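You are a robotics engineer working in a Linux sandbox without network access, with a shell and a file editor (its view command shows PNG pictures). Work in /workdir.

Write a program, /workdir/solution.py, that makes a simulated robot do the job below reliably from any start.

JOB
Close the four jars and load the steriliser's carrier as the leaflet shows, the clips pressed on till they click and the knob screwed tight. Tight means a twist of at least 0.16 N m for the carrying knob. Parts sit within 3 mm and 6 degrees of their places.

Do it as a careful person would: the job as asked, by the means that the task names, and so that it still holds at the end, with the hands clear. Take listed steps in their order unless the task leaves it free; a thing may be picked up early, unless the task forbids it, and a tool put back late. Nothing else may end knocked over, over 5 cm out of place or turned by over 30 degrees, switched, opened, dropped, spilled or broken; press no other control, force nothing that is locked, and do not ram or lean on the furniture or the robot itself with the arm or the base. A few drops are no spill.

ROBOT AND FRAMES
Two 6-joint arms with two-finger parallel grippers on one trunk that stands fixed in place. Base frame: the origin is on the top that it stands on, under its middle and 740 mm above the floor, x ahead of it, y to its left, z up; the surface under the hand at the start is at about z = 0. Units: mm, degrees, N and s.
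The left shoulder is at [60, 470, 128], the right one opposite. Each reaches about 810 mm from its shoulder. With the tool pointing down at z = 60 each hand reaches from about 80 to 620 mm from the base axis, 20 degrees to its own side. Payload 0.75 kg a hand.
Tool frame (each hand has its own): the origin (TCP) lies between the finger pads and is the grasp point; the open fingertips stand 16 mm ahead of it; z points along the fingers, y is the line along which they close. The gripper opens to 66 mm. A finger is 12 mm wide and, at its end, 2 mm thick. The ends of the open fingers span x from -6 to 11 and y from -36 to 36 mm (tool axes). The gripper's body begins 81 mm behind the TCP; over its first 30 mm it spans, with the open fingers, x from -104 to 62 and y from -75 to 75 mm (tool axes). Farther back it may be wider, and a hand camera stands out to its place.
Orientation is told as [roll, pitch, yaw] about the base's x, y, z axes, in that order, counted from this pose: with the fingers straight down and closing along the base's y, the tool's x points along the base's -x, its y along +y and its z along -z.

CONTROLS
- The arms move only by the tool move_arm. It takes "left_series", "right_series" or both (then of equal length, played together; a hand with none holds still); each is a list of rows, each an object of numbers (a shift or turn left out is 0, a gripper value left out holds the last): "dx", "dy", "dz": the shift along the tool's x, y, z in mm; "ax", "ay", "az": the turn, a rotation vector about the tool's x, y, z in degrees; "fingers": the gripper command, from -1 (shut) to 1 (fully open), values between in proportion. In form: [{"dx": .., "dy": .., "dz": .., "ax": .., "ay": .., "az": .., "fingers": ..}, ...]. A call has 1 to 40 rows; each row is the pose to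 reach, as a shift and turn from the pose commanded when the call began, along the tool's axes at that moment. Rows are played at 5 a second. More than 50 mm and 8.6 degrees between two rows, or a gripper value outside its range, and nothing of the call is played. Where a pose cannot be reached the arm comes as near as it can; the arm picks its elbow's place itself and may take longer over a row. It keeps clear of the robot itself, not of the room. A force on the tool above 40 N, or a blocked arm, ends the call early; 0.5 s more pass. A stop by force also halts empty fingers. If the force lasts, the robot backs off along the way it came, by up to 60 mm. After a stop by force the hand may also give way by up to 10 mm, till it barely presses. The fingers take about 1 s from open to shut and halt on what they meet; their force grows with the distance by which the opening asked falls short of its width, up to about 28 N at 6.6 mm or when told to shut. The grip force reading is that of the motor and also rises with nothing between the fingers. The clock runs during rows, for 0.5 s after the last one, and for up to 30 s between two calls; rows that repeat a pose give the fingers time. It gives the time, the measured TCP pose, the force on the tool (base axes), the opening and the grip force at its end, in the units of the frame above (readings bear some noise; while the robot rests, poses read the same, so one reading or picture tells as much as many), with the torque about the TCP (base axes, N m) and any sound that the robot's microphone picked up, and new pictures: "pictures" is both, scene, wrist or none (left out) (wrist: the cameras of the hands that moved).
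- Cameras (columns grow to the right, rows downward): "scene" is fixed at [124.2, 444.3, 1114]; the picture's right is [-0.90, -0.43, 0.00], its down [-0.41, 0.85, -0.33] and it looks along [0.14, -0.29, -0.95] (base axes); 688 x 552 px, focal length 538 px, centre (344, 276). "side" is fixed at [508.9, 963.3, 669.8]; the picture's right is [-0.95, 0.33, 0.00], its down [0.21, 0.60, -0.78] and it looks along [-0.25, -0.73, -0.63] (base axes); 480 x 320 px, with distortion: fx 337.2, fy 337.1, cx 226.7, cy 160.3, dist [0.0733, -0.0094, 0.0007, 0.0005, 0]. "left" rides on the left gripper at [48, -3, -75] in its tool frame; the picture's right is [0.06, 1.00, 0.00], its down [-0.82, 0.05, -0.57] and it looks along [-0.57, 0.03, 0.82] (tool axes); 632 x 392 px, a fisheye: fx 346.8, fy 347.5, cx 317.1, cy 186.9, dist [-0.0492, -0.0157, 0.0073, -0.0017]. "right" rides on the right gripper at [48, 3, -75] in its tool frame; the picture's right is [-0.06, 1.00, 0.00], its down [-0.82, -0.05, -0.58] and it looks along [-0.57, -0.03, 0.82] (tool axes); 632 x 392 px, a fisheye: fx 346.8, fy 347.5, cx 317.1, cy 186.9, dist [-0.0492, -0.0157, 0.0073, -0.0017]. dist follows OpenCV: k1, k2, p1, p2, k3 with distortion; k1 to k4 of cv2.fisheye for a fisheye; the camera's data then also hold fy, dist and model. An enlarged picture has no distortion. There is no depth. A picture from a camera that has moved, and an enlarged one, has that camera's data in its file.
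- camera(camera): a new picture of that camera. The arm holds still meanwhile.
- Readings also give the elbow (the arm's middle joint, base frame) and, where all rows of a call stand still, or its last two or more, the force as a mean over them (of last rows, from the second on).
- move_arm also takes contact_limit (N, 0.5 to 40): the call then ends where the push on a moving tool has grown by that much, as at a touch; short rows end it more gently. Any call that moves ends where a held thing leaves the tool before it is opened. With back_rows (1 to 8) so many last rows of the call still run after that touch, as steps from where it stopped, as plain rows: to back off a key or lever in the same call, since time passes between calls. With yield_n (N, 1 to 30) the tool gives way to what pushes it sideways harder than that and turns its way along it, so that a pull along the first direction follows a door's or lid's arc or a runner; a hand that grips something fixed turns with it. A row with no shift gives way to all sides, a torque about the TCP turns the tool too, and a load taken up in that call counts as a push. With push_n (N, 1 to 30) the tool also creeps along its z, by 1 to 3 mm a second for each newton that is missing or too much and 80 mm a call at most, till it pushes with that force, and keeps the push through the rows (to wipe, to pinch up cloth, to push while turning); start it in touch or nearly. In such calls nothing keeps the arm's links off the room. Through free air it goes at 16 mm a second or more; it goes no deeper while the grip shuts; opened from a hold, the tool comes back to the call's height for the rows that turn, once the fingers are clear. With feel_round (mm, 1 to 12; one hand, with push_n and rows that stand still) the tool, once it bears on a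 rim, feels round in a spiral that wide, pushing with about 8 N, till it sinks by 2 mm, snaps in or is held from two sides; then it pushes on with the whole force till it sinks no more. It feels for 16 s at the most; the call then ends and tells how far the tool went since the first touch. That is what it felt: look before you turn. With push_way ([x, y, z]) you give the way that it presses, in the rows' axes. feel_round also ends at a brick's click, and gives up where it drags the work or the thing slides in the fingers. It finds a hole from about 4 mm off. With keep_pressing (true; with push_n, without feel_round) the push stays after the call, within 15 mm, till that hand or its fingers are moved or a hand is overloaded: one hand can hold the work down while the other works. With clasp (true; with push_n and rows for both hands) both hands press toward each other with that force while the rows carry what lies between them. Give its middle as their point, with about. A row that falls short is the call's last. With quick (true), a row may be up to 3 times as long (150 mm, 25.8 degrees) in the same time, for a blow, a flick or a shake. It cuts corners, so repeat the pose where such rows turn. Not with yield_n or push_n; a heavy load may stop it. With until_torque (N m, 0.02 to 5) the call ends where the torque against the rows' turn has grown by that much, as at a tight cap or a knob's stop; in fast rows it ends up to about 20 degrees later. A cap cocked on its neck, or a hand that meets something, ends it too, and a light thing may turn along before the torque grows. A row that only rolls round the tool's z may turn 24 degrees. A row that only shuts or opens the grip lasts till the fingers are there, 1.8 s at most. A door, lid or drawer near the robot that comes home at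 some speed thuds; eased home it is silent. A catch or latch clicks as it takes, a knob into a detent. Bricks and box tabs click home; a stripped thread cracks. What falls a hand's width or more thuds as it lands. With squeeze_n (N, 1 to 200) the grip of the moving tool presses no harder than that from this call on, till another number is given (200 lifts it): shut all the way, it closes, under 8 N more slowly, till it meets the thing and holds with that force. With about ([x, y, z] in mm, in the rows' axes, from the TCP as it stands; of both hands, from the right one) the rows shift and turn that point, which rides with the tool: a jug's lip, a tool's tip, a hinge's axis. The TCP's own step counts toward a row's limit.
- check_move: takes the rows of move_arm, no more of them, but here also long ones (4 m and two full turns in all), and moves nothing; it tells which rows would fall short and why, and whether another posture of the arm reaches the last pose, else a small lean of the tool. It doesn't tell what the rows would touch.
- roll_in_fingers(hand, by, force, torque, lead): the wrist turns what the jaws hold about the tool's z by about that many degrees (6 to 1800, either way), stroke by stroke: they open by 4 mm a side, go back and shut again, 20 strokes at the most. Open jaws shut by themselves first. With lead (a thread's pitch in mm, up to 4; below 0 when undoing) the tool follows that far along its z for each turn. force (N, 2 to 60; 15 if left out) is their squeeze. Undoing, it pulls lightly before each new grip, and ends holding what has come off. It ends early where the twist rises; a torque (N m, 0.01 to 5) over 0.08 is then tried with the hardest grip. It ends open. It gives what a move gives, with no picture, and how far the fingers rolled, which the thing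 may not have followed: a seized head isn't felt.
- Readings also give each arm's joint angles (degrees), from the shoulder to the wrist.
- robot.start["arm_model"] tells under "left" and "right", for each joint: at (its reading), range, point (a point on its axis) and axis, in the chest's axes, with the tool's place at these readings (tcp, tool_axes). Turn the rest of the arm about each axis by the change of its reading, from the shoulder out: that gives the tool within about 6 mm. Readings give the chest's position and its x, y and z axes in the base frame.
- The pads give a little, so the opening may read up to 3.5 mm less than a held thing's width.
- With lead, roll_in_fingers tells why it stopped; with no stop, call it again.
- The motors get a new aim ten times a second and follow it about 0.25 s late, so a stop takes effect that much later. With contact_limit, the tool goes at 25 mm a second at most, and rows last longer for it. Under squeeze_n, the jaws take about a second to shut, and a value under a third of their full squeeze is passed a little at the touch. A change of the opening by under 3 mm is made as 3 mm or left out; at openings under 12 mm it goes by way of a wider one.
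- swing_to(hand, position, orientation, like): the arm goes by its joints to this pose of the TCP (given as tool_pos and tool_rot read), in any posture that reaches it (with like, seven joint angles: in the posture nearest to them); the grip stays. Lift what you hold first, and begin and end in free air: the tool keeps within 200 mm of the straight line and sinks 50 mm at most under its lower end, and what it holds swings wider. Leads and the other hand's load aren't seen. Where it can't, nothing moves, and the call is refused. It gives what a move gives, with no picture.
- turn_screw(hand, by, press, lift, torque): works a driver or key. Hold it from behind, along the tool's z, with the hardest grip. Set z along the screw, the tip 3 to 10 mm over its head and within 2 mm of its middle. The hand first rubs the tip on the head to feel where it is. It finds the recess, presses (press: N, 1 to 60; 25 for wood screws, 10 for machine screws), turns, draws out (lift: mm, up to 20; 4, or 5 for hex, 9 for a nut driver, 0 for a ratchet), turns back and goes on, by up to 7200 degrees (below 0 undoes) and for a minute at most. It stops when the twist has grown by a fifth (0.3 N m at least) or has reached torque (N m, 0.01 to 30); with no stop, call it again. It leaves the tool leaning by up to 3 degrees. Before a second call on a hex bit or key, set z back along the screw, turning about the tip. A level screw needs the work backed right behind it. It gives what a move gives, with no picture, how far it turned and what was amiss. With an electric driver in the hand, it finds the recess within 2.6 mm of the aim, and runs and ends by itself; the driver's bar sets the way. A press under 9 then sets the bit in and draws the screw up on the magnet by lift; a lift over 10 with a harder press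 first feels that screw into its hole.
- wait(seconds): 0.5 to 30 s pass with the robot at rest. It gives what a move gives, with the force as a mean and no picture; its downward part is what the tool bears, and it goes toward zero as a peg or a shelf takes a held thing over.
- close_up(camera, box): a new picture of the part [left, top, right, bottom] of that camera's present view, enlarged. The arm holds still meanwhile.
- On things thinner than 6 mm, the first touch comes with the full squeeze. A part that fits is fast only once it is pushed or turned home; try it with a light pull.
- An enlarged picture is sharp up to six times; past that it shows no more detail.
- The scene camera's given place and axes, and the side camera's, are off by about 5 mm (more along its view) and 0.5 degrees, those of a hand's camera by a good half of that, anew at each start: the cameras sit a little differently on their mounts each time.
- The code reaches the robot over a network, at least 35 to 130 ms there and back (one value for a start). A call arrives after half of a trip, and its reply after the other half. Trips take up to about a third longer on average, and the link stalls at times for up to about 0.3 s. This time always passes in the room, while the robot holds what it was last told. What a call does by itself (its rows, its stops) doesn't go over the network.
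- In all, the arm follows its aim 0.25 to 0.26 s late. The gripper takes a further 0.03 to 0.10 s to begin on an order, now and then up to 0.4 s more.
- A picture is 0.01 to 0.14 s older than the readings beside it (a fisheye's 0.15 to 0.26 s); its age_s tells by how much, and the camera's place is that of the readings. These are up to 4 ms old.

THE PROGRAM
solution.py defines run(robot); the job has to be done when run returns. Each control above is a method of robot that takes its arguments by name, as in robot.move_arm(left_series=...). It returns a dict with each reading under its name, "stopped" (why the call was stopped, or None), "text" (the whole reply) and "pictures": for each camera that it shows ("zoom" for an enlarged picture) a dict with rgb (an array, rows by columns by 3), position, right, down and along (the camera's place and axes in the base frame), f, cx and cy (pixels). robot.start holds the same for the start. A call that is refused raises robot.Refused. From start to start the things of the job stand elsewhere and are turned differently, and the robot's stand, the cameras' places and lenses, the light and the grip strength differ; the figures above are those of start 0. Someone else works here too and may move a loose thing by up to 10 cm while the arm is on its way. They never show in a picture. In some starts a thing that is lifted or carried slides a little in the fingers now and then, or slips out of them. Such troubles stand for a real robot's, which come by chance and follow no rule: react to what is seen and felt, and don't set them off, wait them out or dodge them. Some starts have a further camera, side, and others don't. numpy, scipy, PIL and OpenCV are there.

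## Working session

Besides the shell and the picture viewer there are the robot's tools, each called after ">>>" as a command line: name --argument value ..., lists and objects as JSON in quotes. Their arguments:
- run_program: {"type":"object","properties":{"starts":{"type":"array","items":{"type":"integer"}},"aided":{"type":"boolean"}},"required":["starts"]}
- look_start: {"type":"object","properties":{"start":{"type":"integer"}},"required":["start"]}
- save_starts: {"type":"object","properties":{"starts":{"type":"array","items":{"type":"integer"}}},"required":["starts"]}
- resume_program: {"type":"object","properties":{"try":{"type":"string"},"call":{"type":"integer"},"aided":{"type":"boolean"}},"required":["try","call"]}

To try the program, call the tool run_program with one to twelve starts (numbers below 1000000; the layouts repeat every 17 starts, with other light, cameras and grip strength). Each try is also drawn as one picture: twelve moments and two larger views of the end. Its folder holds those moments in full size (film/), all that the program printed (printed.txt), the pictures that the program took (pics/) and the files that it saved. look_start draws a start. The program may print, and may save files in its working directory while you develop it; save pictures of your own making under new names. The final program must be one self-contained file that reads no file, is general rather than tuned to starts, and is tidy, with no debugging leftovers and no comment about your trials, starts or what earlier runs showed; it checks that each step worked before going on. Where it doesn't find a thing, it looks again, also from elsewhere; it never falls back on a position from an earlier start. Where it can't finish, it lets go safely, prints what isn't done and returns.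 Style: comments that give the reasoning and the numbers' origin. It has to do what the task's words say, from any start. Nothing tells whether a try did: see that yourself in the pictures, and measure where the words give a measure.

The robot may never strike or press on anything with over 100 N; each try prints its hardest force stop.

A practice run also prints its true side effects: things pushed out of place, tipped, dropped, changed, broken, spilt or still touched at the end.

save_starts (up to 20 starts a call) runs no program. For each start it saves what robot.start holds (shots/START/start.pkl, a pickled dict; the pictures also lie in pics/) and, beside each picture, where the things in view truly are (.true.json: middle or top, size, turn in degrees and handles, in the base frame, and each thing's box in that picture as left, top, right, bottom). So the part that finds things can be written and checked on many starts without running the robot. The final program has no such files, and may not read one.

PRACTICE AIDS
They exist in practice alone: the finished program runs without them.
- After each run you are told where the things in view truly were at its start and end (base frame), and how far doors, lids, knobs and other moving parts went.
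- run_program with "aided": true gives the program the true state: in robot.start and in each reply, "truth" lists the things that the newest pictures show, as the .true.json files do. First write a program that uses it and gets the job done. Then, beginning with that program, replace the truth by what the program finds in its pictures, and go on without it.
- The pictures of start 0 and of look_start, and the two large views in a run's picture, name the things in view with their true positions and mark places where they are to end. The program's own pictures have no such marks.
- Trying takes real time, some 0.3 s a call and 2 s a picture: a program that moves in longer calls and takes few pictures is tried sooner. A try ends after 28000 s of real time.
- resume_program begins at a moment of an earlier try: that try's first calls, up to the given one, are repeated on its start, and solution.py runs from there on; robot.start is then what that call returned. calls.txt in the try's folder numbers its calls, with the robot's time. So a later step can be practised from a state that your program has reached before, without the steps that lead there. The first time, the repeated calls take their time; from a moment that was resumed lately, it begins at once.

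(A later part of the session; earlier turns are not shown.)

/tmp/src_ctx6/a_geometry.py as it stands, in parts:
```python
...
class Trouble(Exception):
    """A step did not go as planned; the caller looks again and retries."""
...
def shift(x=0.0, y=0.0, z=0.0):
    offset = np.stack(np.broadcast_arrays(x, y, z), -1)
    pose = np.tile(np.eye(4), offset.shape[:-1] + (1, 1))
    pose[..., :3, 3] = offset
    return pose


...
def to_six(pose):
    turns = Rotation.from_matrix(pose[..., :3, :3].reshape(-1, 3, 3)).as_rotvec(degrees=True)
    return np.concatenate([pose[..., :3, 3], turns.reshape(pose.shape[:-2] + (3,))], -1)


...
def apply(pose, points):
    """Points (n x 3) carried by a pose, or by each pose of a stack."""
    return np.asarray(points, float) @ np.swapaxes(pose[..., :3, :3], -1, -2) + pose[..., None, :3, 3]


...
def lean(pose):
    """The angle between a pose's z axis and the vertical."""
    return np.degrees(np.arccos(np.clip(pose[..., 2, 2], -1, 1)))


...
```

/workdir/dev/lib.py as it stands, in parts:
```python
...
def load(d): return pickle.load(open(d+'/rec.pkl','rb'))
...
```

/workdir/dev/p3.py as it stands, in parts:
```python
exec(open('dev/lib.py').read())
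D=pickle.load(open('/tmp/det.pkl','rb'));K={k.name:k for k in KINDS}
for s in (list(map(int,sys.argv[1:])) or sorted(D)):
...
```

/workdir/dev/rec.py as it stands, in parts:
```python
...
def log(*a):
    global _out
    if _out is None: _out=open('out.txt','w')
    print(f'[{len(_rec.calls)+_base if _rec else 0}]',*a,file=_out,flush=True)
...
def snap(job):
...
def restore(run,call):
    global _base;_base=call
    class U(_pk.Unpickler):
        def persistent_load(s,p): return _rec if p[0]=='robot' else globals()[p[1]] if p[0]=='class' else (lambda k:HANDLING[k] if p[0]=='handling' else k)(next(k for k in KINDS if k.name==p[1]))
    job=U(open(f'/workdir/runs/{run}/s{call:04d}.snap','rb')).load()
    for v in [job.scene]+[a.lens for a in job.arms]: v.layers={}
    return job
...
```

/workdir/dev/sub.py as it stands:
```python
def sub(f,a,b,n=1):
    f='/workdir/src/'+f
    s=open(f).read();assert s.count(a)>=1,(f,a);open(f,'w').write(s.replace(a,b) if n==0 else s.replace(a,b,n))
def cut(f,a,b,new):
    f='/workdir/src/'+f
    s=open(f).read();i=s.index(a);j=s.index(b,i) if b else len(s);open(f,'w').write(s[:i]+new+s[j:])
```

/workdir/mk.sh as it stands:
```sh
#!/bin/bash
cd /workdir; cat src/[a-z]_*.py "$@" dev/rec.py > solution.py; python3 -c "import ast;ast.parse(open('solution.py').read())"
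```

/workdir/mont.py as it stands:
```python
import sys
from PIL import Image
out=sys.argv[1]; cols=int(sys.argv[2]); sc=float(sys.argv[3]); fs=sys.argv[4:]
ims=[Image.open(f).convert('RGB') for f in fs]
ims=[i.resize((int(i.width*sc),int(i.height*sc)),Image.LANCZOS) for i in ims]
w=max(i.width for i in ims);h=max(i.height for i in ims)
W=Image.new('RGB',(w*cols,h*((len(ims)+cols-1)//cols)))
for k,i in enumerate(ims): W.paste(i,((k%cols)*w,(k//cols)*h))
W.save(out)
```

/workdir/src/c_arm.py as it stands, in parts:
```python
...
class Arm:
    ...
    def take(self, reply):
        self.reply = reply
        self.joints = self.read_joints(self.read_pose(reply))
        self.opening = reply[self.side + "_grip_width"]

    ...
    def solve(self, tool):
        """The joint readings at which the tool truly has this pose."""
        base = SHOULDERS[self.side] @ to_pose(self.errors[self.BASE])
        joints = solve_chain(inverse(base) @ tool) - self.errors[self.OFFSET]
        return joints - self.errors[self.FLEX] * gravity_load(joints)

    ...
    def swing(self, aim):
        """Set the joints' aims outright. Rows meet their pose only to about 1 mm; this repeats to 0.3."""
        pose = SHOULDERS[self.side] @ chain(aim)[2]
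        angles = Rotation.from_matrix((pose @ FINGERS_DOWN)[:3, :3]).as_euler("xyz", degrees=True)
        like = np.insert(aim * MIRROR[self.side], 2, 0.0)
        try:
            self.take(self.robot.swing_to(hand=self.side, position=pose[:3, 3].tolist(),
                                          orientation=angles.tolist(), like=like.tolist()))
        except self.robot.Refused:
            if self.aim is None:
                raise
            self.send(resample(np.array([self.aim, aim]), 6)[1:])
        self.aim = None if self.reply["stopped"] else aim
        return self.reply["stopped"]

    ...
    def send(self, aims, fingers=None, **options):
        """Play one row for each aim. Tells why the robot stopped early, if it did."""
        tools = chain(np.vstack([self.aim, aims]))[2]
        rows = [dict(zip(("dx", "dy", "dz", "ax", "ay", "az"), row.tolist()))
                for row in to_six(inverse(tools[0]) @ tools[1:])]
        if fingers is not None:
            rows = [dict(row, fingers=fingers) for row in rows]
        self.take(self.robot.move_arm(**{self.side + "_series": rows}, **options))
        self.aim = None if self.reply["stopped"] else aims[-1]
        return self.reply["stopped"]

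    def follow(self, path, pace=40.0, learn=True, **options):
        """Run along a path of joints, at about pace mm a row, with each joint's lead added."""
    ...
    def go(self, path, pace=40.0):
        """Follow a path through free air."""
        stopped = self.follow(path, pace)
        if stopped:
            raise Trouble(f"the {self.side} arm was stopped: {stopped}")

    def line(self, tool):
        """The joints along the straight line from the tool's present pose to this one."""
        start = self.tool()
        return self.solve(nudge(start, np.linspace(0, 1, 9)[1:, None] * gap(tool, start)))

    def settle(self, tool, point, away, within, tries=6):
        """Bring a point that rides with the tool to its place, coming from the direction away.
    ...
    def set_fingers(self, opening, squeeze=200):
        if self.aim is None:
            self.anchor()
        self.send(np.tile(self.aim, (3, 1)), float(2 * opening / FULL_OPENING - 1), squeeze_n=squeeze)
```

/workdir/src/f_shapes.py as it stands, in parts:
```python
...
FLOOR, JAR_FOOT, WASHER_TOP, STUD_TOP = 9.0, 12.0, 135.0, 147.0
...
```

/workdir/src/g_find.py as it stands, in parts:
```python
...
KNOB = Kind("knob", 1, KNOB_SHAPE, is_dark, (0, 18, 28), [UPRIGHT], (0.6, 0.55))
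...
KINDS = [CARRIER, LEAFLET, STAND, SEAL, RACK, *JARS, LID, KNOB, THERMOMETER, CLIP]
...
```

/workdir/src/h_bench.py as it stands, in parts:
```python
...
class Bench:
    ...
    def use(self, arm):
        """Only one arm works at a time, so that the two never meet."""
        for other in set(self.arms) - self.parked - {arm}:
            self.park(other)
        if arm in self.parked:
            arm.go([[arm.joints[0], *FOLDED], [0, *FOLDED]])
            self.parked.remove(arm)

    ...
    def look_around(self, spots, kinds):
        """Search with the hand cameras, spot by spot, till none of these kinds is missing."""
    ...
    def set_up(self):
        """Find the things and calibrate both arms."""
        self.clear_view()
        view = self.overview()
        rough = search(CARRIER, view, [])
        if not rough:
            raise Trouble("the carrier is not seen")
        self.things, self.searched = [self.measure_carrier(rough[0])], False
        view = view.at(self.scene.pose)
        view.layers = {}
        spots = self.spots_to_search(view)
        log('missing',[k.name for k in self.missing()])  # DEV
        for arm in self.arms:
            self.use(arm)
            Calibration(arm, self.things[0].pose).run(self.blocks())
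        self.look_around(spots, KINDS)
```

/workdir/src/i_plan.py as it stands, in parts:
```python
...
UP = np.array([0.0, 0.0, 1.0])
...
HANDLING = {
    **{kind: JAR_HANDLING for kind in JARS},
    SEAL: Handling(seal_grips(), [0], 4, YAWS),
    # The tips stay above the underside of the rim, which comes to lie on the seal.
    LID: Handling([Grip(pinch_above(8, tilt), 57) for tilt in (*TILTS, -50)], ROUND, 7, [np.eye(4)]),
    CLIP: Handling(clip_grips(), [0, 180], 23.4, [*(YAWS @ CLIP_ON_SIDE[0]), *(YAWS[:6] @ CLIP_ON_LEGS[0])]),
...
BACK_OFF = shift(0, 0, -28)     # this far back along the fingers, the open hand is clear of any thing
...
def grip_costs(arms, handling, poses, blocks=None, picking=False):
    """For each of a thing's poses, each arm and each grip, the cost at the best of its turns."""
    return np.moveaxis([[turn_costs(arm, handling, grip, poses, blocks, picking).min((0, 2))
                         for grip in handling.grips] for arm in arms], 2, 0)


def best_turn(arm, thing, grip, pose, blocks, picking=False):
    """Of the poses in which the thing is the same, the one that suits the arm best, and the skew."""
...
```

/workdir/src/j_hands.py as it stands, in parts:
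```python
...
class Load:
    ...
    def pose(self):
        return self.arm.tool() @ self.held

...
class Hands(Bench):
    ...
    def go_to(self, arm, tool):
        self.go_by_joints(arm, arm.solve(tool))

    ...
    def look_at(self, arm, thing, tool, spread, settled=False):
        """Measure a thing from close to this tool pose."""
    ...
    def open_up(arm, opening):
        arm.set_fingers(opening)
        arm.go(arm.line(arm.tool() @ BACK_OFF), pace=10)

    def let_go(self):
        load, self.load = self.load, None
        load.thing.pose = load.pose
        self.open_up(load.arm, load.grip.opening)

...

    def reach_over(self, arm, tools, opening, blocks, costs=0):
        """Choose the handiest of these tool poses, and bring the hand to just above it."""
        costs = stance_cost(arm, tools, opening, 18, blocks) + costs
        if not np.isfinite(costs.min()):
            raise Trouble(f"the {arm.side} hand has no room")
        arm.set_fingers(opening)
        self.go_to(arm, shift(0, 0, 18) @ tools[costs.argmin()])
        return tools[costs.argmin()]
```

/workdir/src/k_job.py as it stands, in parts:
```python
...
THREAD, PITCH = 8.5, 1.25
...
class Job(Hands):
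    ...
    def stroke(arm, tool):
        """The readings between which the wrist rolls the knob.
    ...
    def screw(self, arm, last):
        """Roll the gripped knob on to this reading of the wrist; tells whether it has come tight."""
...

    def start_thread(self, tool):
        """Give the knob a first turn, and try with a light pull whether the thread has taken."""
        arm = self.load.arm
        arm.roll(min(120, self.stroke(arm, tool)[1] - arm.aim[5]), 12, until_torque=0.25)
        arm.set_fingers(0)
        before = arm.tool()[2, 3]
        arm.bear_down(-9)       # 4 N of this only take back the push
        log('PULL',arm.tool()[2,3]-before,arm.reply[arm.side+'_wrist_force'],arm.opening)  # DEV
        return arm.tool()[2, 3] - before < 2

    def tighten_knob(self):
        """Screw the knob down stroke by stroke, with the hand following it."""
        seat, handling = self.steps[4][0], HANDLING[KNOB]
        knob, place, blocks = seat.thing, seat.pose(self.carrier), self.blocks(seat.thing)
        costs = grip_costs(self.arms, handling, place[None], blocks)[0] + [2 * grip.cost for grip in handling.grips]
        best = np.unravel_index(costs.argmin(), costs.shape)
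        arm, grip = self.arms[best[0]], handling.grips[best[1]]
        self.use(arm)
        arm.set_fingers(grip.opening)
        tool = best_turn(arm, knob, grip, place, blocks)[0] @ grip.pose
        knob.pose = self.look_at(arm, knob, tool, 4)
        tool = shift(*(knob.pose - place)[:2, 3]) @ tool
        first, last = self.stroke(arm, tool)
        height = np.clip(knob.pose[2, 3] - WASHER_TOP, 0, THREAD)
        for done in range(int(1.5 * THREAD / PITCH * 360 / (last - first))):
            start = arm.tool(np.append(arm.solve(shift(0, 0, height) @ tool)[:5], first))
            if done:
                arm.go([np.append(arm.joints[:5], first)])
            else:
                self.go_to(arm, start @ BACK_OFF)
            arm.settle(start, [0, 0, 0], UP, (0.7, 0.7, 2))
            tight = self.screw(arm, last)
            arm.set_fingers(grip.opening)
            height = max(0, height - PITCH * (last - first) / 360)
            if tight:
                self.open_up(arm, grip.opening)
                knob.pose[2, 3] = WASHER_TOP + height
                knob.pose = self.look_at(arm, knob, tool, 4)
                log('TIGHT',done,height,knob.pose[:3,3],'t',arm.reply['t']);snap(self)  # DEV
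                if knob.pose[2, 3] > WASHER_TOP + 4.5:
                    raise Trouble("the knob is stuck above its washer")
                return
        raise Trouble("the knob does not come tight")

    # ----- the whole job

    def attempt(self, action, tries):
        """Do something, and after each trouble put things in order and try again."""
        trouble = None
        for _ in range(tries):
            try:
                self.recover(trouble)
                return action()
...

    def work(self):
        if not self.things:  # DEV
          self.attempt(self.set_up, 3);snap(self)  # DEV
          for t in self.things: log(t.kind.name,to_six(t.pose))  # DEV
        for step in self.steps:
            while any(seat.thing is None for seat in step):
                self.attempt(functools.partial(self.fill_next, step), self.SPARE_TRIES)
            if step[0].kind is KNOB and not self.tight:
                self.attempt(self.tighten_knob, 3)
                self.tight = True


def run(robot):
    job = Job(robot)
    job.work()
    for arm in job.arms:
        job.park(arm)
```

```bash
cd /workdir; cat > /tmp/e3.py <<'E'
exec(open('/tmp/sub.py').read())
cut('k_job.py','    def start_thread','    # ----- the whole job','''    def start_thread(self, tool):
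        """Give the knob a first turn, and try with a pull of some 5 N whether the thread has taken."""
        arm = self.load.arm
        arm.roll(min(120, self.stroke(arm, tool)[1] - arm.aim[5]), 12, until_torque=0.25)
        before = arm.tool()
        arm.follow(arm.line(shift(0, 0, 8) @ before), pace=4, learn=False)
        log('PULL',arm.tool()[2,3]-before[2,3],arm.reply[arm.side+'_wrist_force'],arm.opening)  # DEV
        return arm.tool()[2, 3] - before[2, 3] < 4

    def tighten_knob(self):
        """Screw the knob down stroke by stroke, with the hand following it."""
        seat, handling = self.steps[4][0], HANDLING[KNOB]
        knob, place, blocks = seat.thing, seat.pose(self.carrier), self.blocks(seat.thing)
        costs = grip_costs(self.arms, handling, place[None], blocks)[0] + [2 * grip.cost for grip in handling.grips]
        best = np.unravel_index(costs.argmin(), costs.shape)
        arm, grip = self.arms[best[0]], handling.grips[best[1]]
        self.use(arm)
        arm.set_fingers(grip.opening)
        tool = best_turn(arm, knob, grip, place, blocks)[0] @ grip.pose
        knob.pose[:2, 3] = self.look_at(arm, knob, tool, 4, settled=True)[:2, 3]
        tool = shift(*(knob.pose - place)[:2, 3]) @ tool
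        first, last = self.stroke(arm, tool)
        log('KNOB',arm.side,180-lean(tool),first,last,(knob.pose-place)[:3,3])  # DEV
        felt = 0
        for done in range(int(2 * THREAD / PITCH * 360 / (last - first))):
            # Tipped pads may bind, so a twist has to be felt again in the middle of a stroke.
            roll = (first + last) / 2 if felt else first
            start = arm.tool(np.append(arm.solve(shift(0, 0, knob.pose[2, 3] - WASHER_TOP) @ tool)[:5], roll))
            if done:
                arm.go([np.append(arm.joints[:5], roll)])
            else:
                self.go_to(arm, start @ BACK_OFF)
                arm.go(arm.line(start), pace=10)
            arm.settle(start, [0, 0, 0], UP, (0.8, 0.8, 2))
            felt = felt + 1 if self.screw(arm, last) else 0
            knob.pose[2, 3] = max(WASHER_TOP, knob.pose[2, 3] - PITCH * (arm.joints[5] - roll) / 360)
            arm.set_fingers(grip.opening)
            if felt == 2:
                self.open_up(arm, grip.opening)
                log('TIGHT',done,knob.pose[:3,3],'t',arm.reply['t'])  # DEV
                knob.pose = self.look_at(arm, knob, tool, 4)
                log('TIGHT',knob.pose[:3,3]);snap(self)  # DEV
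                if knob.pose[2, 3] > WASHER_TOP + 3.5:
                    raise Trouble("the knob is stuck above its washer")
                self.tight = True
                return
        raise Trouble("the knob does not come tight")

''')
cut('k_job.py','    def work(self):',None,'''    def work(self):
        for step in self.steps:
            while any(seat.thing is None for seat in step):
                self.attempt(functools.partial(self.fill_next, step), self.SPARE_TRIES)
            if step[0].kind is KNOB and not self.tight:
                self.attempt(self.tighten_knob, 3)

    def withdraw(self):
        """Set down what a hand still holds, and fold both arms away."""
        for action in (self.put_back, self.set_down):
            if self.load:
                try_to(action)
        for arm in self.arms:
            try_to(self.park, arm)

    def undone(self):
        names = [seat.kind.name for step in self.steps for seat in step if seat.thing is None]
        return ([f"{name} not in place ({names.count(name)})" for name in dict.fromkeys(names)]
                + ["knob not tight"] * (not self.tight))


def try_to(action, *arguments):
    try:
        action(*arguments)
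    except Trouble as trouble:
        print("Gave up:", trouble)


def run(robot):
    job = Job(robot)
    try_to(lambda: (job.attempt(job.set_up, 3), job.work()))
    job.withdraw()
    if job.undone():
        print("Not done:", "; ".join(job.undone()))
    else:
        print("The jars are closed and the carrier is loaded.")


''')
sub('j_hands.py','''    def reach_over(self''','''    def set_down(self):
        """As a last resort, lower the load straight down till something bears it."""
        arm = self.load.arm
        drop = apply(self.load.pose, self.load.thing.kind.points)[:, 2].min() + 3
        arm.follow(arm.line(shift(0, 0, -drop) @ arm.tool()), pace=5, learn=False, contact_limit=8)
        self.let_go()

    def reach_over(self''')
sub('h_bench.py','''        self.look_around(spots, KINDS)
''','''        self.look_around(spots, KINDS)
        snap(self);[log(t.kind.name,to_six(t.pose)) for t in self.things]  # DEV
''')
sub('c_arm.py','''            if self.aim is None:
                raise
            self.send(resample''','''            if self.aim is None:
                raise Trouble(f"the {self.side} arm cannot take up its aim") from None
            self.send(resample''')
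sub('c_arm.py','''        self.take(self.robot.move_arm(**{self.side + "_series": rows}, **options))
''','''        try:
            self.take(self.robot.move_arm(**{self.side + "_series": rows}, **options))
        except self.robot.Refused as refusal:
            raise Trouble(f"a move of the {self.side} arm was refused: {refusal}") from None
''')
E
python3 /tmp/e3.py; cat > dev/r24.py <<'E'
def run(robot):
    R={843:('030_start24',843),618:('030_start19',618),440:('030_start34',440)}
    c=CALL
    b=restore(*R[c])
    for a in b.arms: a.sides=None
    b.move=None
    try_to(b.work);b.withdraw();print(b.undone())
E
sed -i 's#/tmp/det.pkl#dev/det.pkl#' dev/p3.py; time python3 dev/p3.py 2>&1 | cut -c1-200
```

```text
== 18
['leaflet', 'stand', 'seal', 'seal', 'rack', 'cherry jar', 'bean jar', 'lid', 'lid', 'lid', 'lid', 'knob', 'thermometer', 'clip', 'clip', 'clip', 'clip']
== 19
clip [ 396. -323.] plan [('right', 22, 0, [187.0, 75.0]), ('left', 4, 45, [446.0, -9.0])] 3.64 3.0
clip [ 185. -167.] plan [('right', 15, 0, [187.0, 75.0]), ('left', 4, 45, [353.0, -12.0])] 3.71 3.3
clip [583. -42.] plan [('right', 26, 30, [225.0, 117.0]), ('right', 4, 45, [355.0, -105.0])] 4.39 2.9
clip [ 666. -159.] plan [('right', 20, 42, [116.0, -160.0]), ('right', 4, 45, [110.0, -200.0]), ('right', 8, 0, [449.0, -103.0])] 6.21 3.0
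knob [ 439. -532.] plan [('right', 0, 0, [401.0, -57.0])] 1.2 0.4
thermometer [ 514. -231.] plan [('right', 3, 45, [398.0, 31.0])] 1.69 0.2
== 20
clip [603.  -1.] plan [('left', 21, 45, [113.0, 195.0]), ('right', 4, 45, [295.0, 40.0])] 5.43 2.3
knob [ 407. -121.] plan [('right', 0, 0, [150.0, 40.0]), ('left', 0, 0, [340.0, 89.0])] 2.35 1.4
thermometer [483. -97.] plan [('left', 4, 60, [337.0, 177.0])] 2.15 0.3
== 22
clip [134. -57.] plan [('left', 15, 0, [430.0, 354.0]), ('left', 4, 45, [427.0, 117.0])] 3.59 3.9
knob [ 478. -296.] plan [('right', 0, 0, [150.0, 80.0]), ('left', 0, 0, [385.0, 66.0])] 2.22 1.3
thermometer [ 565. -180.] plan [('right', 4, 60, [376.0, 153.0])] 2.19 0.3
== 23
clip [ 410. -311.] plan [('right', 4, 45, [190.0, 200.0]), ('left', 8, 0, [396.0, 98.0])] 3.5 2.7
clip [172. -34.] plan [('right', 15, 0, [473.0, -445.0]), ('right', 4, 45, [394.0, 5.0])] 3.59 3.4
knob [ 310. -131.] plan [('right', 4, 20, [348.0, 52.0])] 2.31 1.0
thermometer [594. -75.] plan [('right', 3, 45, [350.0, 140.0])] 1.81 0.3
== 24
clip [ 534. -446.] plan [('right', 4, 45, [470.0, -400.0]), ('right', 9, 15, [453.0, -40.0])] 3.4 2.6
clip [172.  19.] plan [('left', 7, 60, [390.0, 360.0]), ('left', 9, 15, [456.0, 54.0])] 3.54 3.6
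knob [ 496. -159.] plan [('right', 14, 15, [408.0, 9.0])] 2.1 0.9
thermometer [ 618. -143.] plan [('right', 3, 45, [320.0, 12.0])] 1.68 0.3
== 25
clip [ 429. -123.] plan [('right', 7, 60, [110.0, 200.0]), ('left', 8, 0, [421.0, 108.0])] 3.59 2.5
clip [139. -20.] plan [('right', 22, 0, [104.0, -160.0]), ('right', 4, 45, [420.0, 15.0])] 3.64 2.9
clip [603.  60.] plan [('left', 18, 30, [390.0, 354.0]), ('left', 4, 45, [327.0, 109.0])] 4.78 2.6
knob [ 433. -355.] plan [('right', 0, 0, [150.0, 80.0]), ('left', 0, 0, [374.0, 62.0])] 2.22 1.3
thermometer [ 547. -116.] plan [('right', 3, 45, [374.0, 150.0])] 2.1 0.3
== 29
clip [ 445. -235.] plan [('right', 15, 0, [113.0, -155.0]), ('left', 4, 45, [390.0, 74.0])] 3.75 3.2
clip [ 556. -297.] plan [('right', 22, 0, [510.0, -434.0]), ('right', 4, 45, [389.0, -19.0])] 3.6 3.0
clip [615.   2.] plan [('left', 28, 45, [433.0, 355.0]), ('left', 4, 45, [297.0, 75.0])] 4.98 2.5
knob [ 377. -125.] plan [('right', 2, 10, [343.0, 28.0])] 1.79 0.7
thermometer [ 532. -174.] plan [('right', 3, 45, [344.0, 116.0])] 1.71 0.3
== 32
clip [ 571. -110.] plan [('right', 18, 30, [225.0, 117.0]), ('left', 4, 45, [375.0, -11.0])] 4.7 2.7
clip [ 363. -386.] plan [('right', 15, 0, [195.0, 43.0]), ('left', 4, 45, [469.0, -11.0])] 3.62 3.3
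clip [ 713. -145.] plan [('right', 39, 42, [393.0, -325.0]), ('right', 4, 45, [375.0, -104.0])] 5.22 2.9
knob [ 406. -504.] plan [('right', 10, 3, [422.0, -58.0])] 1.43 0.5
thermometer [ 545. -314.] plan [('right', 3, 45, [422.0, 30.0])] 1.68 0.3
== 33
clip [ 472. -410.] plan [('right', 4, 45, [150.0, -40.0]), ('left', 8, 0, [320.0, 50.0])] 3.37 2.9
clip [ 513. -331.] plan [('right', 7, 60, [150.0, -40.0]), ('left', 8, 0, [410.0, 76.0])] 3.51 2.2
clip [  26. -311.] plan [('right', 22, 0, [470.0, -434.0]), ('right', 4, 45, [436.0, -13.0])] 3.61 2.3
knob [ 425. -200.] plan [('right', 14, 15, [378.0, 18.0])] 1.99 0.4
thermometer [ 583. -120.] plan [('right', 3, 45, [354.0, 103.0])] 1.7 0.2
real	3m20.257s
user	3m17.926s
sys	0m0.274s
```

```bash
cd /workdir; cat >> dev/rec.py <<'E'
_fresh=_run
def _run(robot):
    if robot.start['t']<1: return _fresh(robot)
    import glob
    for run_,call in RESUME:
        b=restore(run_,call)
        if abs(max(a.reply['t'] for a in b.arms)-robot.start['t'])<12: break
    else: raise RuntimeError('no snap %s'%robot.start['t'])
    for a in b.arms: a.__dict__.setdefault('sides',None)
    b.move=None
    if 'resumed' in globals(): return resumed(b)
    try_to(b.work);b.withdraw();print(b.undone())
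E
echo "RESUME=[('030_start24',843)]" > dev/cur.py; sed -i 's#"$@" dev/rec.py#dev/cur.py "$@" dev/rec.py#' mk.sh; ./mk.sh; sed -n '842,845p' runs/030_start24/calls.txt | cut -c1-150
```

```text
842 1225.1 s swing_to
843 1226.3 s move_arm
844 1228.8 s move_arm
845 1233.2 s move_arm
```

>>> resume_program --try "030_start24" --call 843 --aided true

```text
start 24: the program ran to its end; ended at 3291 s after 923 calls; force stops 0; side effects: none; picture: runs/031_start24/film.png
truly, at the start (base frame, mm): jar carrier middle [410.0, 13.0, 74.0], turned -92.0 degrees; cherry jar middle [451.0, 220.0, 41.0], turned -63.0 degrees; rubber seal middle [272.0, -196.0, 18.0], turned 180.0 degrees; glass lid middle [345.0, 290.0, 9.0], turned -140.0 degrees; bean jar middle [441.0, 322.0, 41.0], turned -76.0 degrees; rubber seal middle [272.0, -280.0, 18.0], turned 180.0 degrees; glass lid middle [187.0, 123.0, 9.0], turned -138.0 degrees; mirabelle jar middle [465.0, 499.0, 41.0], turned -134.0 degrees; rubber seal middle [271.0, -364.0, 18.0], turned 180.0 degrees; glass lid middle [207.0, 214.0, 9.0], turned 3.0 degrees; damson jar middle [594.0, 17.0, 41.0], turned 108.0 degrees; rubber seal middle [271.0, -448.0, 18.0], turned 180.0 degrees; glass lid middle [340.0, 182.0, 9.0], turned 79.0 degrees; preserving thermometer middle [618.0, -137.0, 98.0], turned -91.0 degrees; spring clip middle [698.0, -325.0, 7.0], turned -66.0 degrees; spring clip middle [179.0, 20.0, 7.0], turned -126.0 degrees
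truly, at the end (base frame, mm): jar carrier middle [410.0, 13.0, 74.0], turned -92.0 degrees; cherry jar middle [458.0, 58.0, 53.0], turned -154.0 degrees; rubber seal middle [365.0, -28.0, 92.0], turned 42.0 degrees; glass lid middle [459.0, 58.0, 95.0], turned -21.0 degrees; bean jar middle [455.0, -35.0, 53.0], turned 88.0 degrees; rubber seal middle [368.0, 57.0, 92.0], turned -45.0 degrees; glass lid middle [455.0, -35.0, 95.0], turned -139.0 degrees; mirabelle jar middle [365.0, 61.0, 53.0], turned 177.0 degrees; rubber seal middle [459.0, -39.0, 92.0], turned -48.0 degrees; glass lid middle [361.0, -32.0, 95.0], turned 135.0 degrees; damson jar middle [362.0, -32.0, 53.0], turned 146.0 degrees; rubber seal middle [463.0, 61.0, 92.0], turned 42.0 degrees; glass lid middle [366.0, 60.0, 95.0], turned 77.0 degrees; preserving thermometer middle [616.0, -26.0, 31.0], turned 157.0 degrees; spring clip middle [362.0, -32.0, 99.0], turned 88.0 degrees; spring clip middle [458.0, 58.0, 99.0], turned -91.0 degrees
Trouble: the left hand has met something
Trouble: the carrier is not where it was
Trouble: the thermometer is not where it was
Trouble: no thermometer is to be found
Trouble: no thermometer is to be found
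Trouble: no thermometer is to be found
Trouble: no thermometer is to be found
Trouble: no thermometer is to be found
Trouble: no thermometer is to be found
Gave up: no thermometer is to be found
['thermometer not in place (1)']
```

```bash
cd /workdir; grep -vE "  roll|  settle|found|look_around" runs/031_start24/out.txt | cut -c1-220 | head -90; grep -c "  roll" runs/031_start24/out.txt; ls runs/031_start24/v*
```

```text
[843] plan [('right', 4, 20, [408.0, 8.0])] 2.32
[846] measure knob moved [-0.13  0.25  0.33 -0.18  0.26  2.75] score 0.70 seen 1.00
[850] measure knob moved [-0.11 -1.26 -2.74 -0.02  0.16 -0.59] score 0.82 seen 1.00
[851]   in 8 [-1.25 -0.11 -1.48]
[852]   in 0 [ 0.61  0.63 -0.23]
[853] gripped 33.3 32.8 skew 0 off [ 0.86 -0.07 -1.93  0.05  0.11 -0.07]
[854] in hand knob [ 0.06  0.2  -0.14  0.03 -0.02 -0.17] score 0.57 0.57 seen 0.58 open 33.3 [ 0.07  0.21 -0.19  0.05 -0.05  0.  ]
[857] measure carrier moved [-0.28 -0.19  0.05 -0.03  0.   -0.03] score 0.80 seen 0.29
[859] in hand knob [-0.08 -0.09  0.13  0.01 -0.08 -0.01] score 0.86 0.86 seen 0.58 open 33.3 [-0.11 -0.11  0.2  -0.02 -0.11 -0.02]
[862]   down 9.8 [ 0.09 -0.07 10.41] [13.3, 18.7, 4.3] None None
[863]   down 4.5 [0.41 0.36 7.85] [13.2, 19.5, 7.0] None None
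[865] PULL 0.05690834458636118 [-11.7, -14.4, -12.4] 31.8
[867] PLACED knob [0.  0.  8.5] 0.0 0.0 t 1255.8
[874] measure knob moved [ 0.68 -1.03 -1.57  0.14 -0.    1.7 ] score 0.89 seen 1.00
[874] KNOB left 10.000000000000028 -150 150 [ 0.68 -1.03  8.5 ]
[960]   tighten -95.9 0.13 None None
[961]   tighten -95.7 0.31 None None
[962]   tighten -94.7 0.33 None None
[963]   tighten -93.8 0.37 None None
[964]   tighten -93.2 0.34 None None
[965]   tighten -92.0 0.38 None None
[966]   tighten -91.1 0.36 None None
[967]   tighten -90.1 0.35 None None
[968]   tighten -89.1 0.35 None None
[969]   tighten -88.2 0.36 None None
[970]   tighten -87.2 0.39 None None
[971]   tighten -86.3 0.4 None None
[976]   tighten -5.8 0.07 None None
[977]   tighten -4.8 0.09 None None
[978]   tighten -3.6 0.04 None None
[979]   tighten -2.9 0.1 None None
[980]   tighten -1.7 0.07 None None
[981]   tighten -1.0 0.11 None None
[982]   tighten 0.1 0.06 None None
[983]   tighten 1.0 0.12 None None
[984]   tighten 1.9 0.14 None None
[985]   tighten 2.9 0.09 None None
[986]   tighten 4.0 0.1 None None
[987]   tighten 4.8 0.06 None None
[995] TROUBLE the left hand has met something ['  File "solution.py", line 504, in settle', '    ~~~~~~~~~~~~~~~^^^^^^^^^^^^^^^^^^^^^^^^^^^^^', '    raise Trouble(f"the {self.side} hand has met something")']
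[999] measure knob moved [ 0.7  -0.08 -1.22  0.11  0.08 -0.65] score 0.82 seen 1.00
[999] KNOB left 10.000000000000028 -150 150 [ 1.38 -1.12  0.19]
[1009]   tighten -145.4 0.18 None None
[1010]   tighten -145.3 0.25 None None
[1011]   tighten -145.2 0.38 None None
[1012]   tighten -144.0 0.37 None None
[1013]   tighten -143.9 0.56 None None
[1023]   tighten 4.3 0.17 None None
[1024]   tighten 4.6 0.27 None None
[1025]   tighten 4.9 0.37 None None
[1026]   tighten 5.2 0.52 None None
[1029] TIGHT 1 [408.9    6.68 135.15] t 1548.2
[1031] measure knob moved [ 0.16  0.07 -0.18  0.22 -0.1  -0.11] score 0.82 seen 1.00
[1031] TIGHT [409.06   6.75 134.97]
[1031] plan [('right', 3, 45, [496.0, 5.0])] 1.7
[1039] measure thermometer moved [-0.16  0.04  1.46 -0.01 -0.05 -0.  ] score 0.96 seen 1.00
[1045] measure thermometer moved [ 2.01 -1.53 -0.92 -0.08 -0.01  0.35] score 0.56 seen 1.00
[1046]   in 8 [ 1.14 -1.3   0.09]
[1047]   in 0 [ 0.05 -0.27 -1.37]
[1048] gripped 12.6 33.3 skew 0 off [ 0.42 -0.67 -0.65  0.08 -0.09  0.32]
[1049] in hand thermometer [ 0.74  0.3   4.97  0.31  1.01 -0.38] score 0.59 0.71 seen 0.53 open 12.6 WIDE !
[1052] measure carrier moved [ 0.61 -0.21 -0.02  0.05 -0.02 -0.2 ] score 0.89 seen 0.18
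[1053] measure carrier moved [ 0.66 -0.12 -0.02  0.04 -0.03 -0.25] score 0.92 seen 0.17
[1053] TROUBLE the carrier is not where it was ['  File "solution.py", line 1828, in look_at', '           ~~~~~~~~~~~~^^^^^^^^^^^^^^^^^^^^^^^^^^^^^', '    raise Lost(thing)']
[1058]   down 46.8 [-0.   -1.09 45.83] [20.8, 9.0, 4.9] None None
[1059]   down 37.4 [ 0.82 -1.46 36.51] [20.5, 9.2, 4.0] None None
[1060]   down 28.1 [ 1.97  1.   35.82] [17.2, 8.3, 5.5] None None
[1071] carrier now [ 0.93 -0.43  0.    0.    0.   -0.27] 0.6901052124363062
[1071] plan [('right', 4, 60, [496.0, 4.0])] 2.17
[1076] measure thermometer moved [-2.19  4.57  1.46 -0.1  -0.02 -0.11] score 0.40 seen 1.00
[1077] measure thermometer moved [-7.37 31.87  2.13 -0.43  0.53 -0.17] score 0.40 seen 0.97
[1077] TROUBLE the thermometer is not where it was ['  File "solution.py", line 1828, in look_at', '           ~~~~~~~~~~~~^^^^^^^^^^^^^^^^^^^^^^^^^^^^^', '    raise Lost(thing)']
[1766] real time 3179 cpu 74
32
runs/031_start24/v0846_001.jpg
runs/031_start24/v0850_002.jpg
runs/031_start24/v0854_003.jpg
runs/031_start24/v0857_004.jpg
runs/031_start24/v0859_005.jpg
runs/031_start24/v0874_006.jpg
runs/031_start24/v0999_007.jpg
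runs/031_start24/v1031_008.jpg
runs/031_start24/v1039_009.jpg
runs/031_start24/v1045_010.jpg
runs/031_start24/v1049_011.jpg
runs/031_start24/v1052_012.jpg
runs/031_start24/v1053_013.jpg
runs/031_start24/v1076_014.jpg
runs/031_start24/v1077_015.jpg
```

View /workdir/runs/031_start24/film.png

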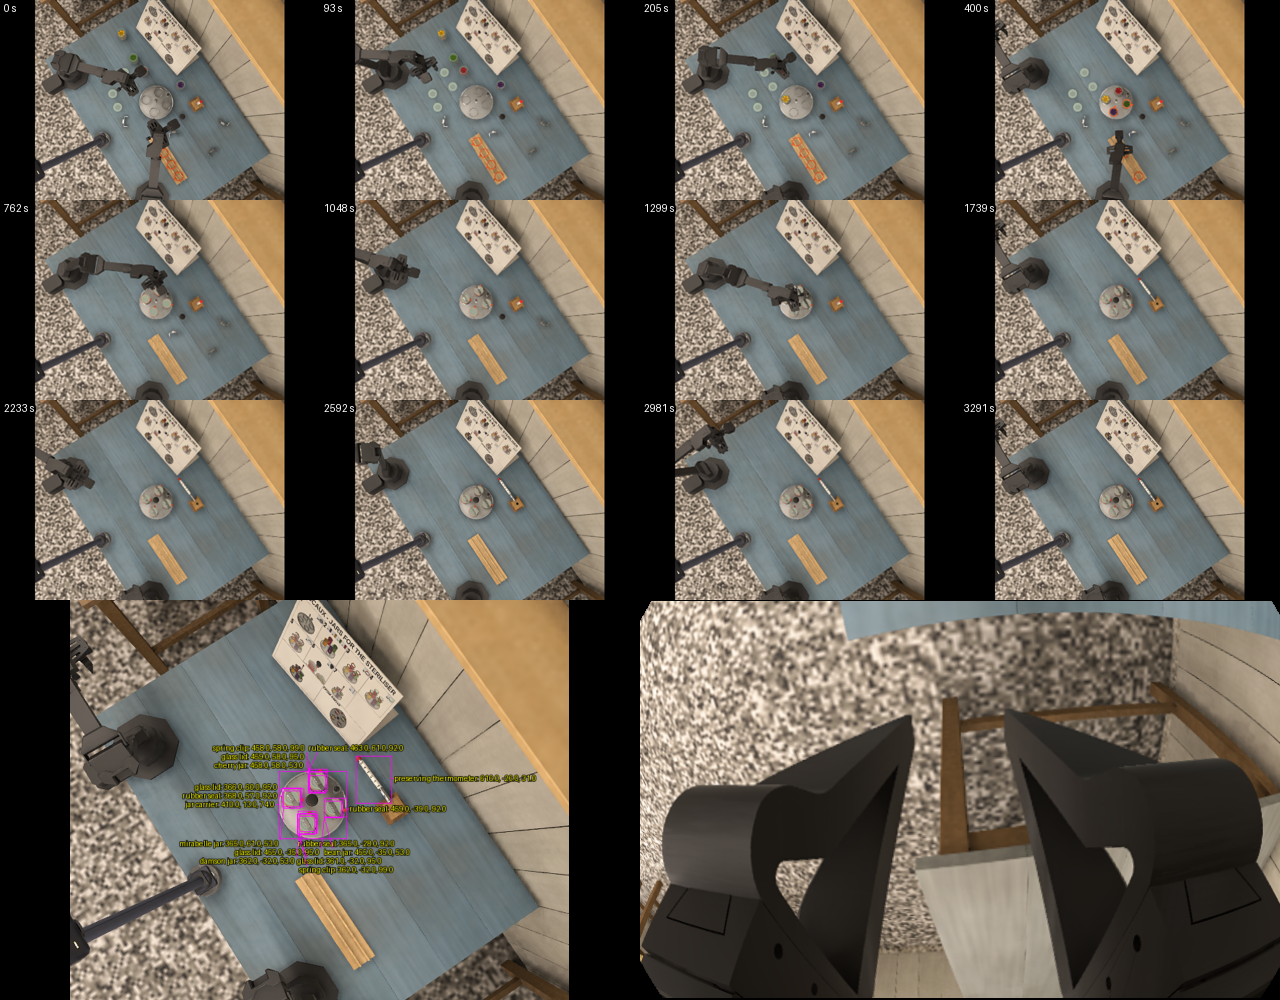

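```bash
cd /workdir/runs/031_start24; python3 ../../mont.py /tmp/m.png 3 0.8 v1039* v1045* v1049* v1052* v1076* v1031*; awk '/KNOB left/{p=1} /TROUBLE/{if(p)exit} p' out.txt | grep -E "roll|settle" | cut -c1-150 | tail -42
```

```text
[879]   settle [-0.4  -0.98  0.06]
[881]   settle [ 0.07 -0.07  1.1 ]
[883]   roll -75.9 0.1 [404.62   7.2  169.14] [-2.8, 2.8, -11.1] None None
[884]   roll -1.0 0.13 [406.19   9.59 167.  ] [-12.2, 17.3, -13.1] None None
[885]   roll 74.3 0.06 [408.78   9.56 165.26] [7.4, -9.6, -7.2] None None
[886]   roll 149.0 0.15 [409.29   7.47 165.9 ] [3.4, -2.8, -6.0] None None
[891]   settle [ 0.89  0.51 -0.68]
[893]   settle [ 0.19 -0.29  0.31]
[895]   roll -75.9 0.06 [406.11   7.77 169.21] [1.1, -2.5, 1.1] None None
[896]   roll -0.7 0.07 [405.79   9.87 166.3 ] [-1.8, 1.0, -1.7] None None
[897]   roll 74.4 0.04 [409.47  10.15 163.78] [12.4, -17.5, 2.6] None None
[898]   roll 149.2 0.11 [409.29   7.65 165.3 ] [5.8, -7.4, -3.5] None None
[903]   settle [-0.2  -0.48 -0.34]
[905]   roll -50.9 0.15 [405.8    8.27 166.96] [-5.5, 6.2, -4.1] None None
[906]   roll 49.4 0.08 [407.99   9.84 163.38] [7.6, -10.9, 0.5] None None
[907]   roll 149.0 0.08 [408.4    7.85 163.92] [6.0, -7.2, -3.5] None None
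[912]   settle [-0.11  0.49  0.81]
[914]   roll -51.2 0.13 [404.41   8.18 166.37] [3.8, -5.7, 0.5] None None
[915]   roll 49.2 0.13 [408.36  11.34 162.53] [-2.0, 4.0, -7.4] None None
[916]   roll 149.0 0.15 [410.2    7.32 162.96] [-0.6, 2.9, -10.3] None None
[921]   settle [-0.7  -0.59 -0.44]
[923]   settle [-0.29 -0.21 -0.46]
[925]   roll -76.0 0.1 [405.43   7.47 165.33] [-0.1, -0.7, -0.1] None None
[926]   roll -1.2 0.14 [406.3    9.46 162.8 ] [0.7, 0.5, -0.5] None None
[927]   roll 74.3 0.07 [408.39  10.04 161.29] [-8.2, 12.4, -13.2] None None
[928]   roll 148.9 0.1 [408.81   7.34 161.7 ] [1.8, -1.2, -5.2] None None
[933]   settle [0.4  0.07 0.46]
[935]   roll -75.8 0.06 [405.63   7.76 164.73] [-11.9, 15.0, -11.7] None None
[936]   roll -0.9 0.08 [406.41   9.55 161.99] [5.8, -8.9, -0.8] None None
[937]   roll 74.0 0.1 [408.6   10.24 160.18] [-1.0, 3.2, -7.7] None None
[938]   roll 148.8 0.16 [409.32   7.74 160.9 ] [1.7, -1.4, -7.1] None None
[943]   settle [-0.19 -0.29 -0.57]
[945]   roll -75.8 0.08 [405.93   7.66 162.94] [1.2, -2.9, 0.4] None None
[946]   roll -1.3 0.12 [406.21   9.66 161.01] [2.7, -2.3, -0.1] None None
[947]   roll 74.0 0.12 [409.21   9.84 158.86] [-0.3, 1.9, -6.4] None None
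[948]   roll 149.2 0.07 [409.43   7.44 159.99] [8.5, -10.3, 0.2] None None
[953]   settle [1.   0.37 0.95]
[955]   settle [-0.38 -0.2  -0.42]
[957]   roll -95.9 0.21 [406.74   7.16 161.91] [1.8, -2.2, 1.9] stopped in row 5 (left hand): the torque grew by the amount asked; the commanded pose 
[973]   roll -6.3 0.05 [401.52  12.99 163.73] [-1.6, 1.7, 3.3] stopped in row 6 (left hand): the held thing left the tool; the commanded pose is now t
[989]   roll 77.7 0.04 [414.96  28.62 164.54] [3.4, 1.4, 7.4] None None
[990]   roll 149.7 0.01 [420.85  29.17 164.71] [-0.5, 9.5, -2.6] None None
```

View /tmp/m.png

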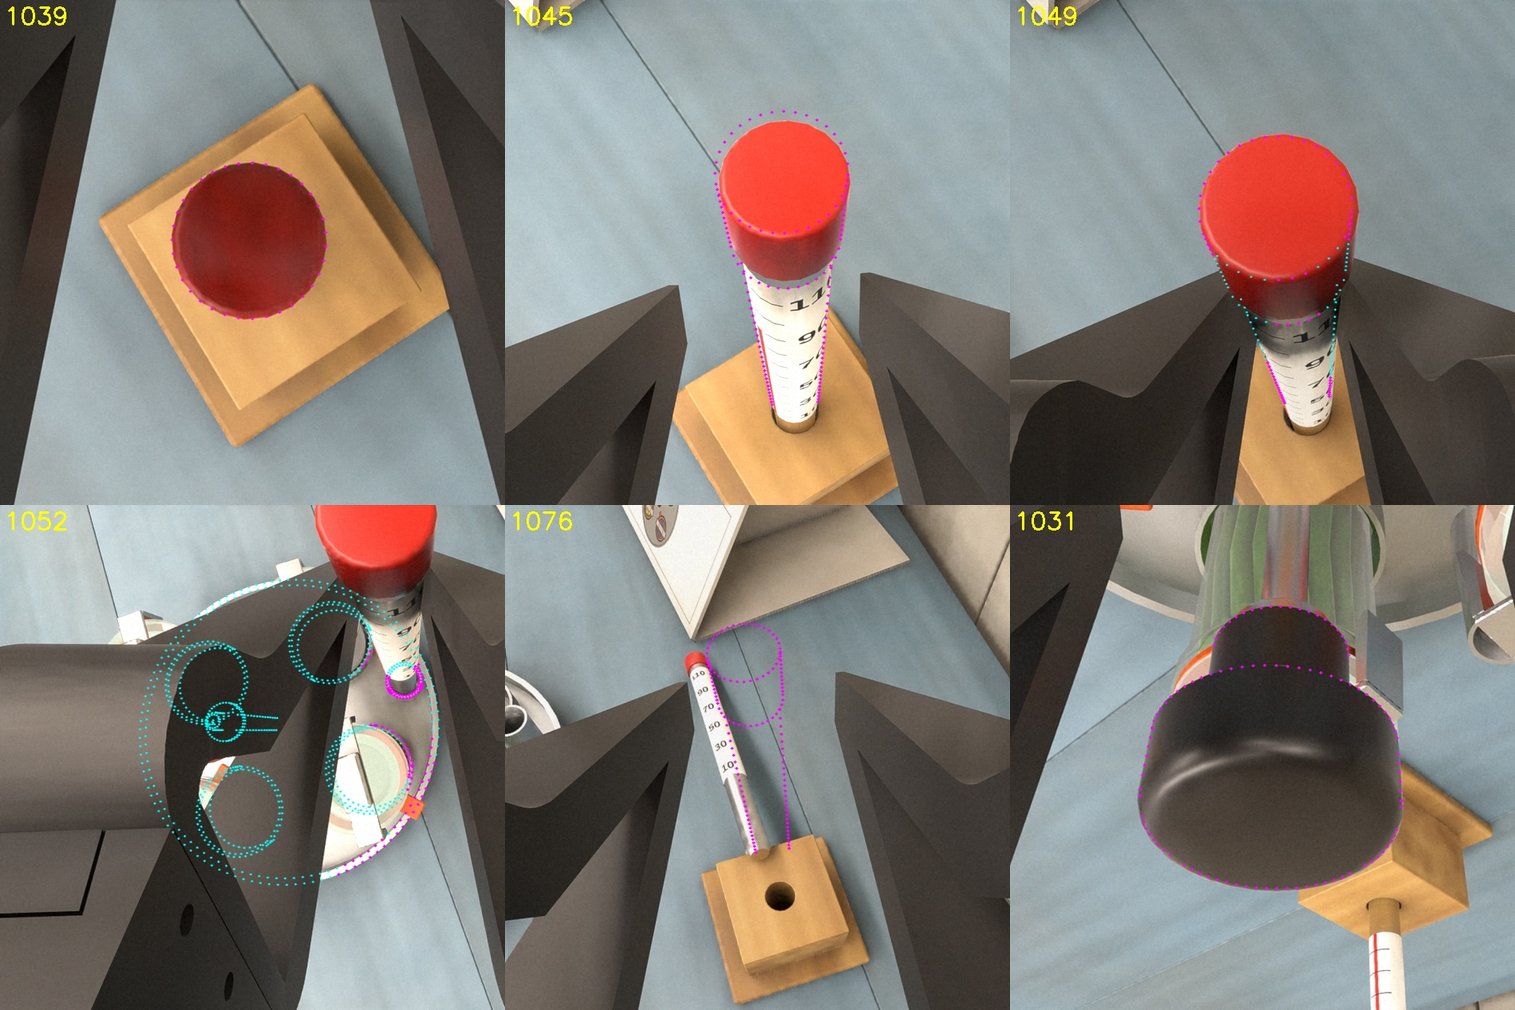

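```bash
cd /workdir; cat > /tmp/q.py <<'E'
exec(open('dev/lib.py').read())
st,calls,S=load('runs/031_start24')
for i,(n,k,r) in enumerate(calls):
    c=i+844
    if 955<=c<=975 or 1005<=c<=1014 or 1018<=c<=1027:
        if 'left_finger_force' in r:
            rows=k.get('left_series',[])
            print(c,n,len(rows),rows[0].get('fingers') if rows else '',k.get('squeeze_n'),k.get('until_torque'),'|',r['t'],r['left_grip_width'],r['left_finger_force'],r['left_joint angles'][-1],r['left_wrist_torque'],(r['stopped'] or '')[:50])
E
python3 /tmp/q.py
```

```text
955 swing_to 0  None None | 1451.1 49.2 0.0 150.0 [0.12, 0.2, -0.02] 
956 move_arm 3 -1.0 14 None | 1453.0 33.9 12.2 150.0 [0.21, 0.11, -0.01] 
957 move_arm 6 None None 0.15 | 1455.4 33.6 13.7 95.8 [-0.25, -0.07, -0.24] stopped in row 5 (left hand): the torque grew by t
958 swing_to 0  None None | 1456.2 33.6 12.3 95.9 [-0.47, -0.38, -0.02] 
959 move_arm 3 -1.0 200 None | 1457.3 33.3 32.2 95.9 [-0.53, -0.41, -0.03] 
960 move_arm 1 None None None | 1458.1 33.3 32.4 95.8 [0.3, 0.22, 0.15] 
961 move_arm 1 None None None | 1458.9 33.3 31.8 95.7 [-0.8, -0.59, 0.29] 
962 move_arm 1 None None None | 1459.7 33.3 32.5 94.7 [0.0, 0.05, 0.33] 
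963 move_arm 1 None None None | 1460.5 33.3 32.5 93.7 [0.01, 0.08, 0.37] 
964 move_arm 1 None None None | 1461.2 33.3 32.2 93.1 [0.03, 0.13, 0.33] 
965 move_arm 1 None None None | 1462.0 33.3 32.6 92.0 [0.0, 0.11, 0.37] 
966 move_arm 1 None None None | 1462.8 33.3 32.8 91.1 [0.03, 0.08, 0.36] 
967 move_arm 1 None None None | 1463.6 33.3 32.8 90.1 [-0.03, 0.04, 0.35] 
968 move_arm 1 None None None | 1464.3 33.3 32.0 89.0 [0.0, 0.04, 0.35] 
969 move_arm 1 None None None | 1465.1 33.3 32.6 88.2 [-0.02, 0.09, 0.35] 
970 move_arm 1 None None None | 1465.9 33.3 32.4 87.1 [-0.02, 0.08, 0.38] 
971 move_arm 1 None None None | 1466.7 33.3 32.3 86.3 [-0.52, 0.01, 0.33] 
972 move_arm 3 -1.0 14 None | 1467.8 33.6 13.8 86.0 [0.16, 0.19, 0.38] 
973 move_arm 6 None None 0.15 | 1471.1 13.8 7.8 6.3 [-0.18, -0.08, 0.04] stopped in row 6 (left hand): the held thing left 
974 swing_to 0  None None | 1471.9 7.8 3.9 6.4 [-0.16, -0.16, -0.01] 
975 move_arm 3 -1.0 200 None | 1473.0 0.0 25.8 6.4 [0.13, 0.13, 0.02] 
1005 move_arm 3 -1.0 14 None | 1520.5 34.2 12.9 150.0 [0.29, 0.09, 0.03] 
1006 move_arm 6 None None 0.15 | 1521.5 33.9 12.4 145.3 [-0.29, -0.25, -0.33] stopped in row 2 (left hand): the torque grew by t
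1007 swing_to 0  None None | 1522.3 33.9 11.8 145.4 [0.23, 0.3, -0.05] 
1008 move_arm 3 -1.0 200 None | 1523.5 33.6 32.2 145.4 [0.2, 0.34, 0.01] 
1009 move_arm 1 None None None | 1524.2 33.6 32.3 145.3 [-0.22, -0.33, 0.2] 
1010 move_arm 1 None None None | 1525.0 33.6 32.0 145.3 [0.12, 0.33, 0.22] 
1011 move_arm 1 None None None | 1525.8 33.6 32.2 145.1 [0.21, 0.3, 0.37] 
1012 move_arm 1 None None None | 1526.5 33.6 32.4 144.0 [-0.13, 0.4, 0.3] 
1013 move_arm 1 None None None | 1527.3 33.6 31.9 143.8 [0.05, 0.36, 0.52] 
1014 move_arm 3 0.48484848484848486 200 None | 1528.7 48.6 0.0 140.4 [0.03, 0.13, 0.03] 
1018 swing_to 0  None None | 1536.3 48.6 0.0 0.1 [0.18, 0.21, -0.01] 
1019 move_arm 3 -1.0 14 None | 1538.3 34.5 11.5 0.1 [0.21, 0.12, 0.01] 
1020 move_arm 6 None None 0.15 | 1539.3 33.6 8.4 -4.4 [0.18, 0.1, -0.11] stopped in row 3 (left hand): the torque grew by t
1021 swing_to 0  None None | 1540.0 33.6 11.3 -4.4 [-0.34, -0.2, -0.02] 
1022 move_arm 3 -1.0 200 None | 1541.2 33.6 32.6 -4.4 [-0.3, -0.16, -0.02] 
1023 move_arm 1 None None None | 1542.0 33.6 32.7 -4.4 [0.3, 0.31, 0.17] 
1024 move_arm 1 None None None | 1542.8 33.6 32.8 -4.7 [-0.07, -0.46, 0.34] 
1025 move_arm 1 None None None | 1543.5 33.6 32.8 -5.0 [0.2, 0.25, 0.37] 
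1026 move_arm 1 None None None | 1544.3 33.6 33.0 -5.3 [0.19, 0.2, 0.53] 
1027 move_arm 3 0.48484848484848486 200 None | 1545.7 48.6 0.1 -8.2 [0.25, 0.13, 0.05] 
```

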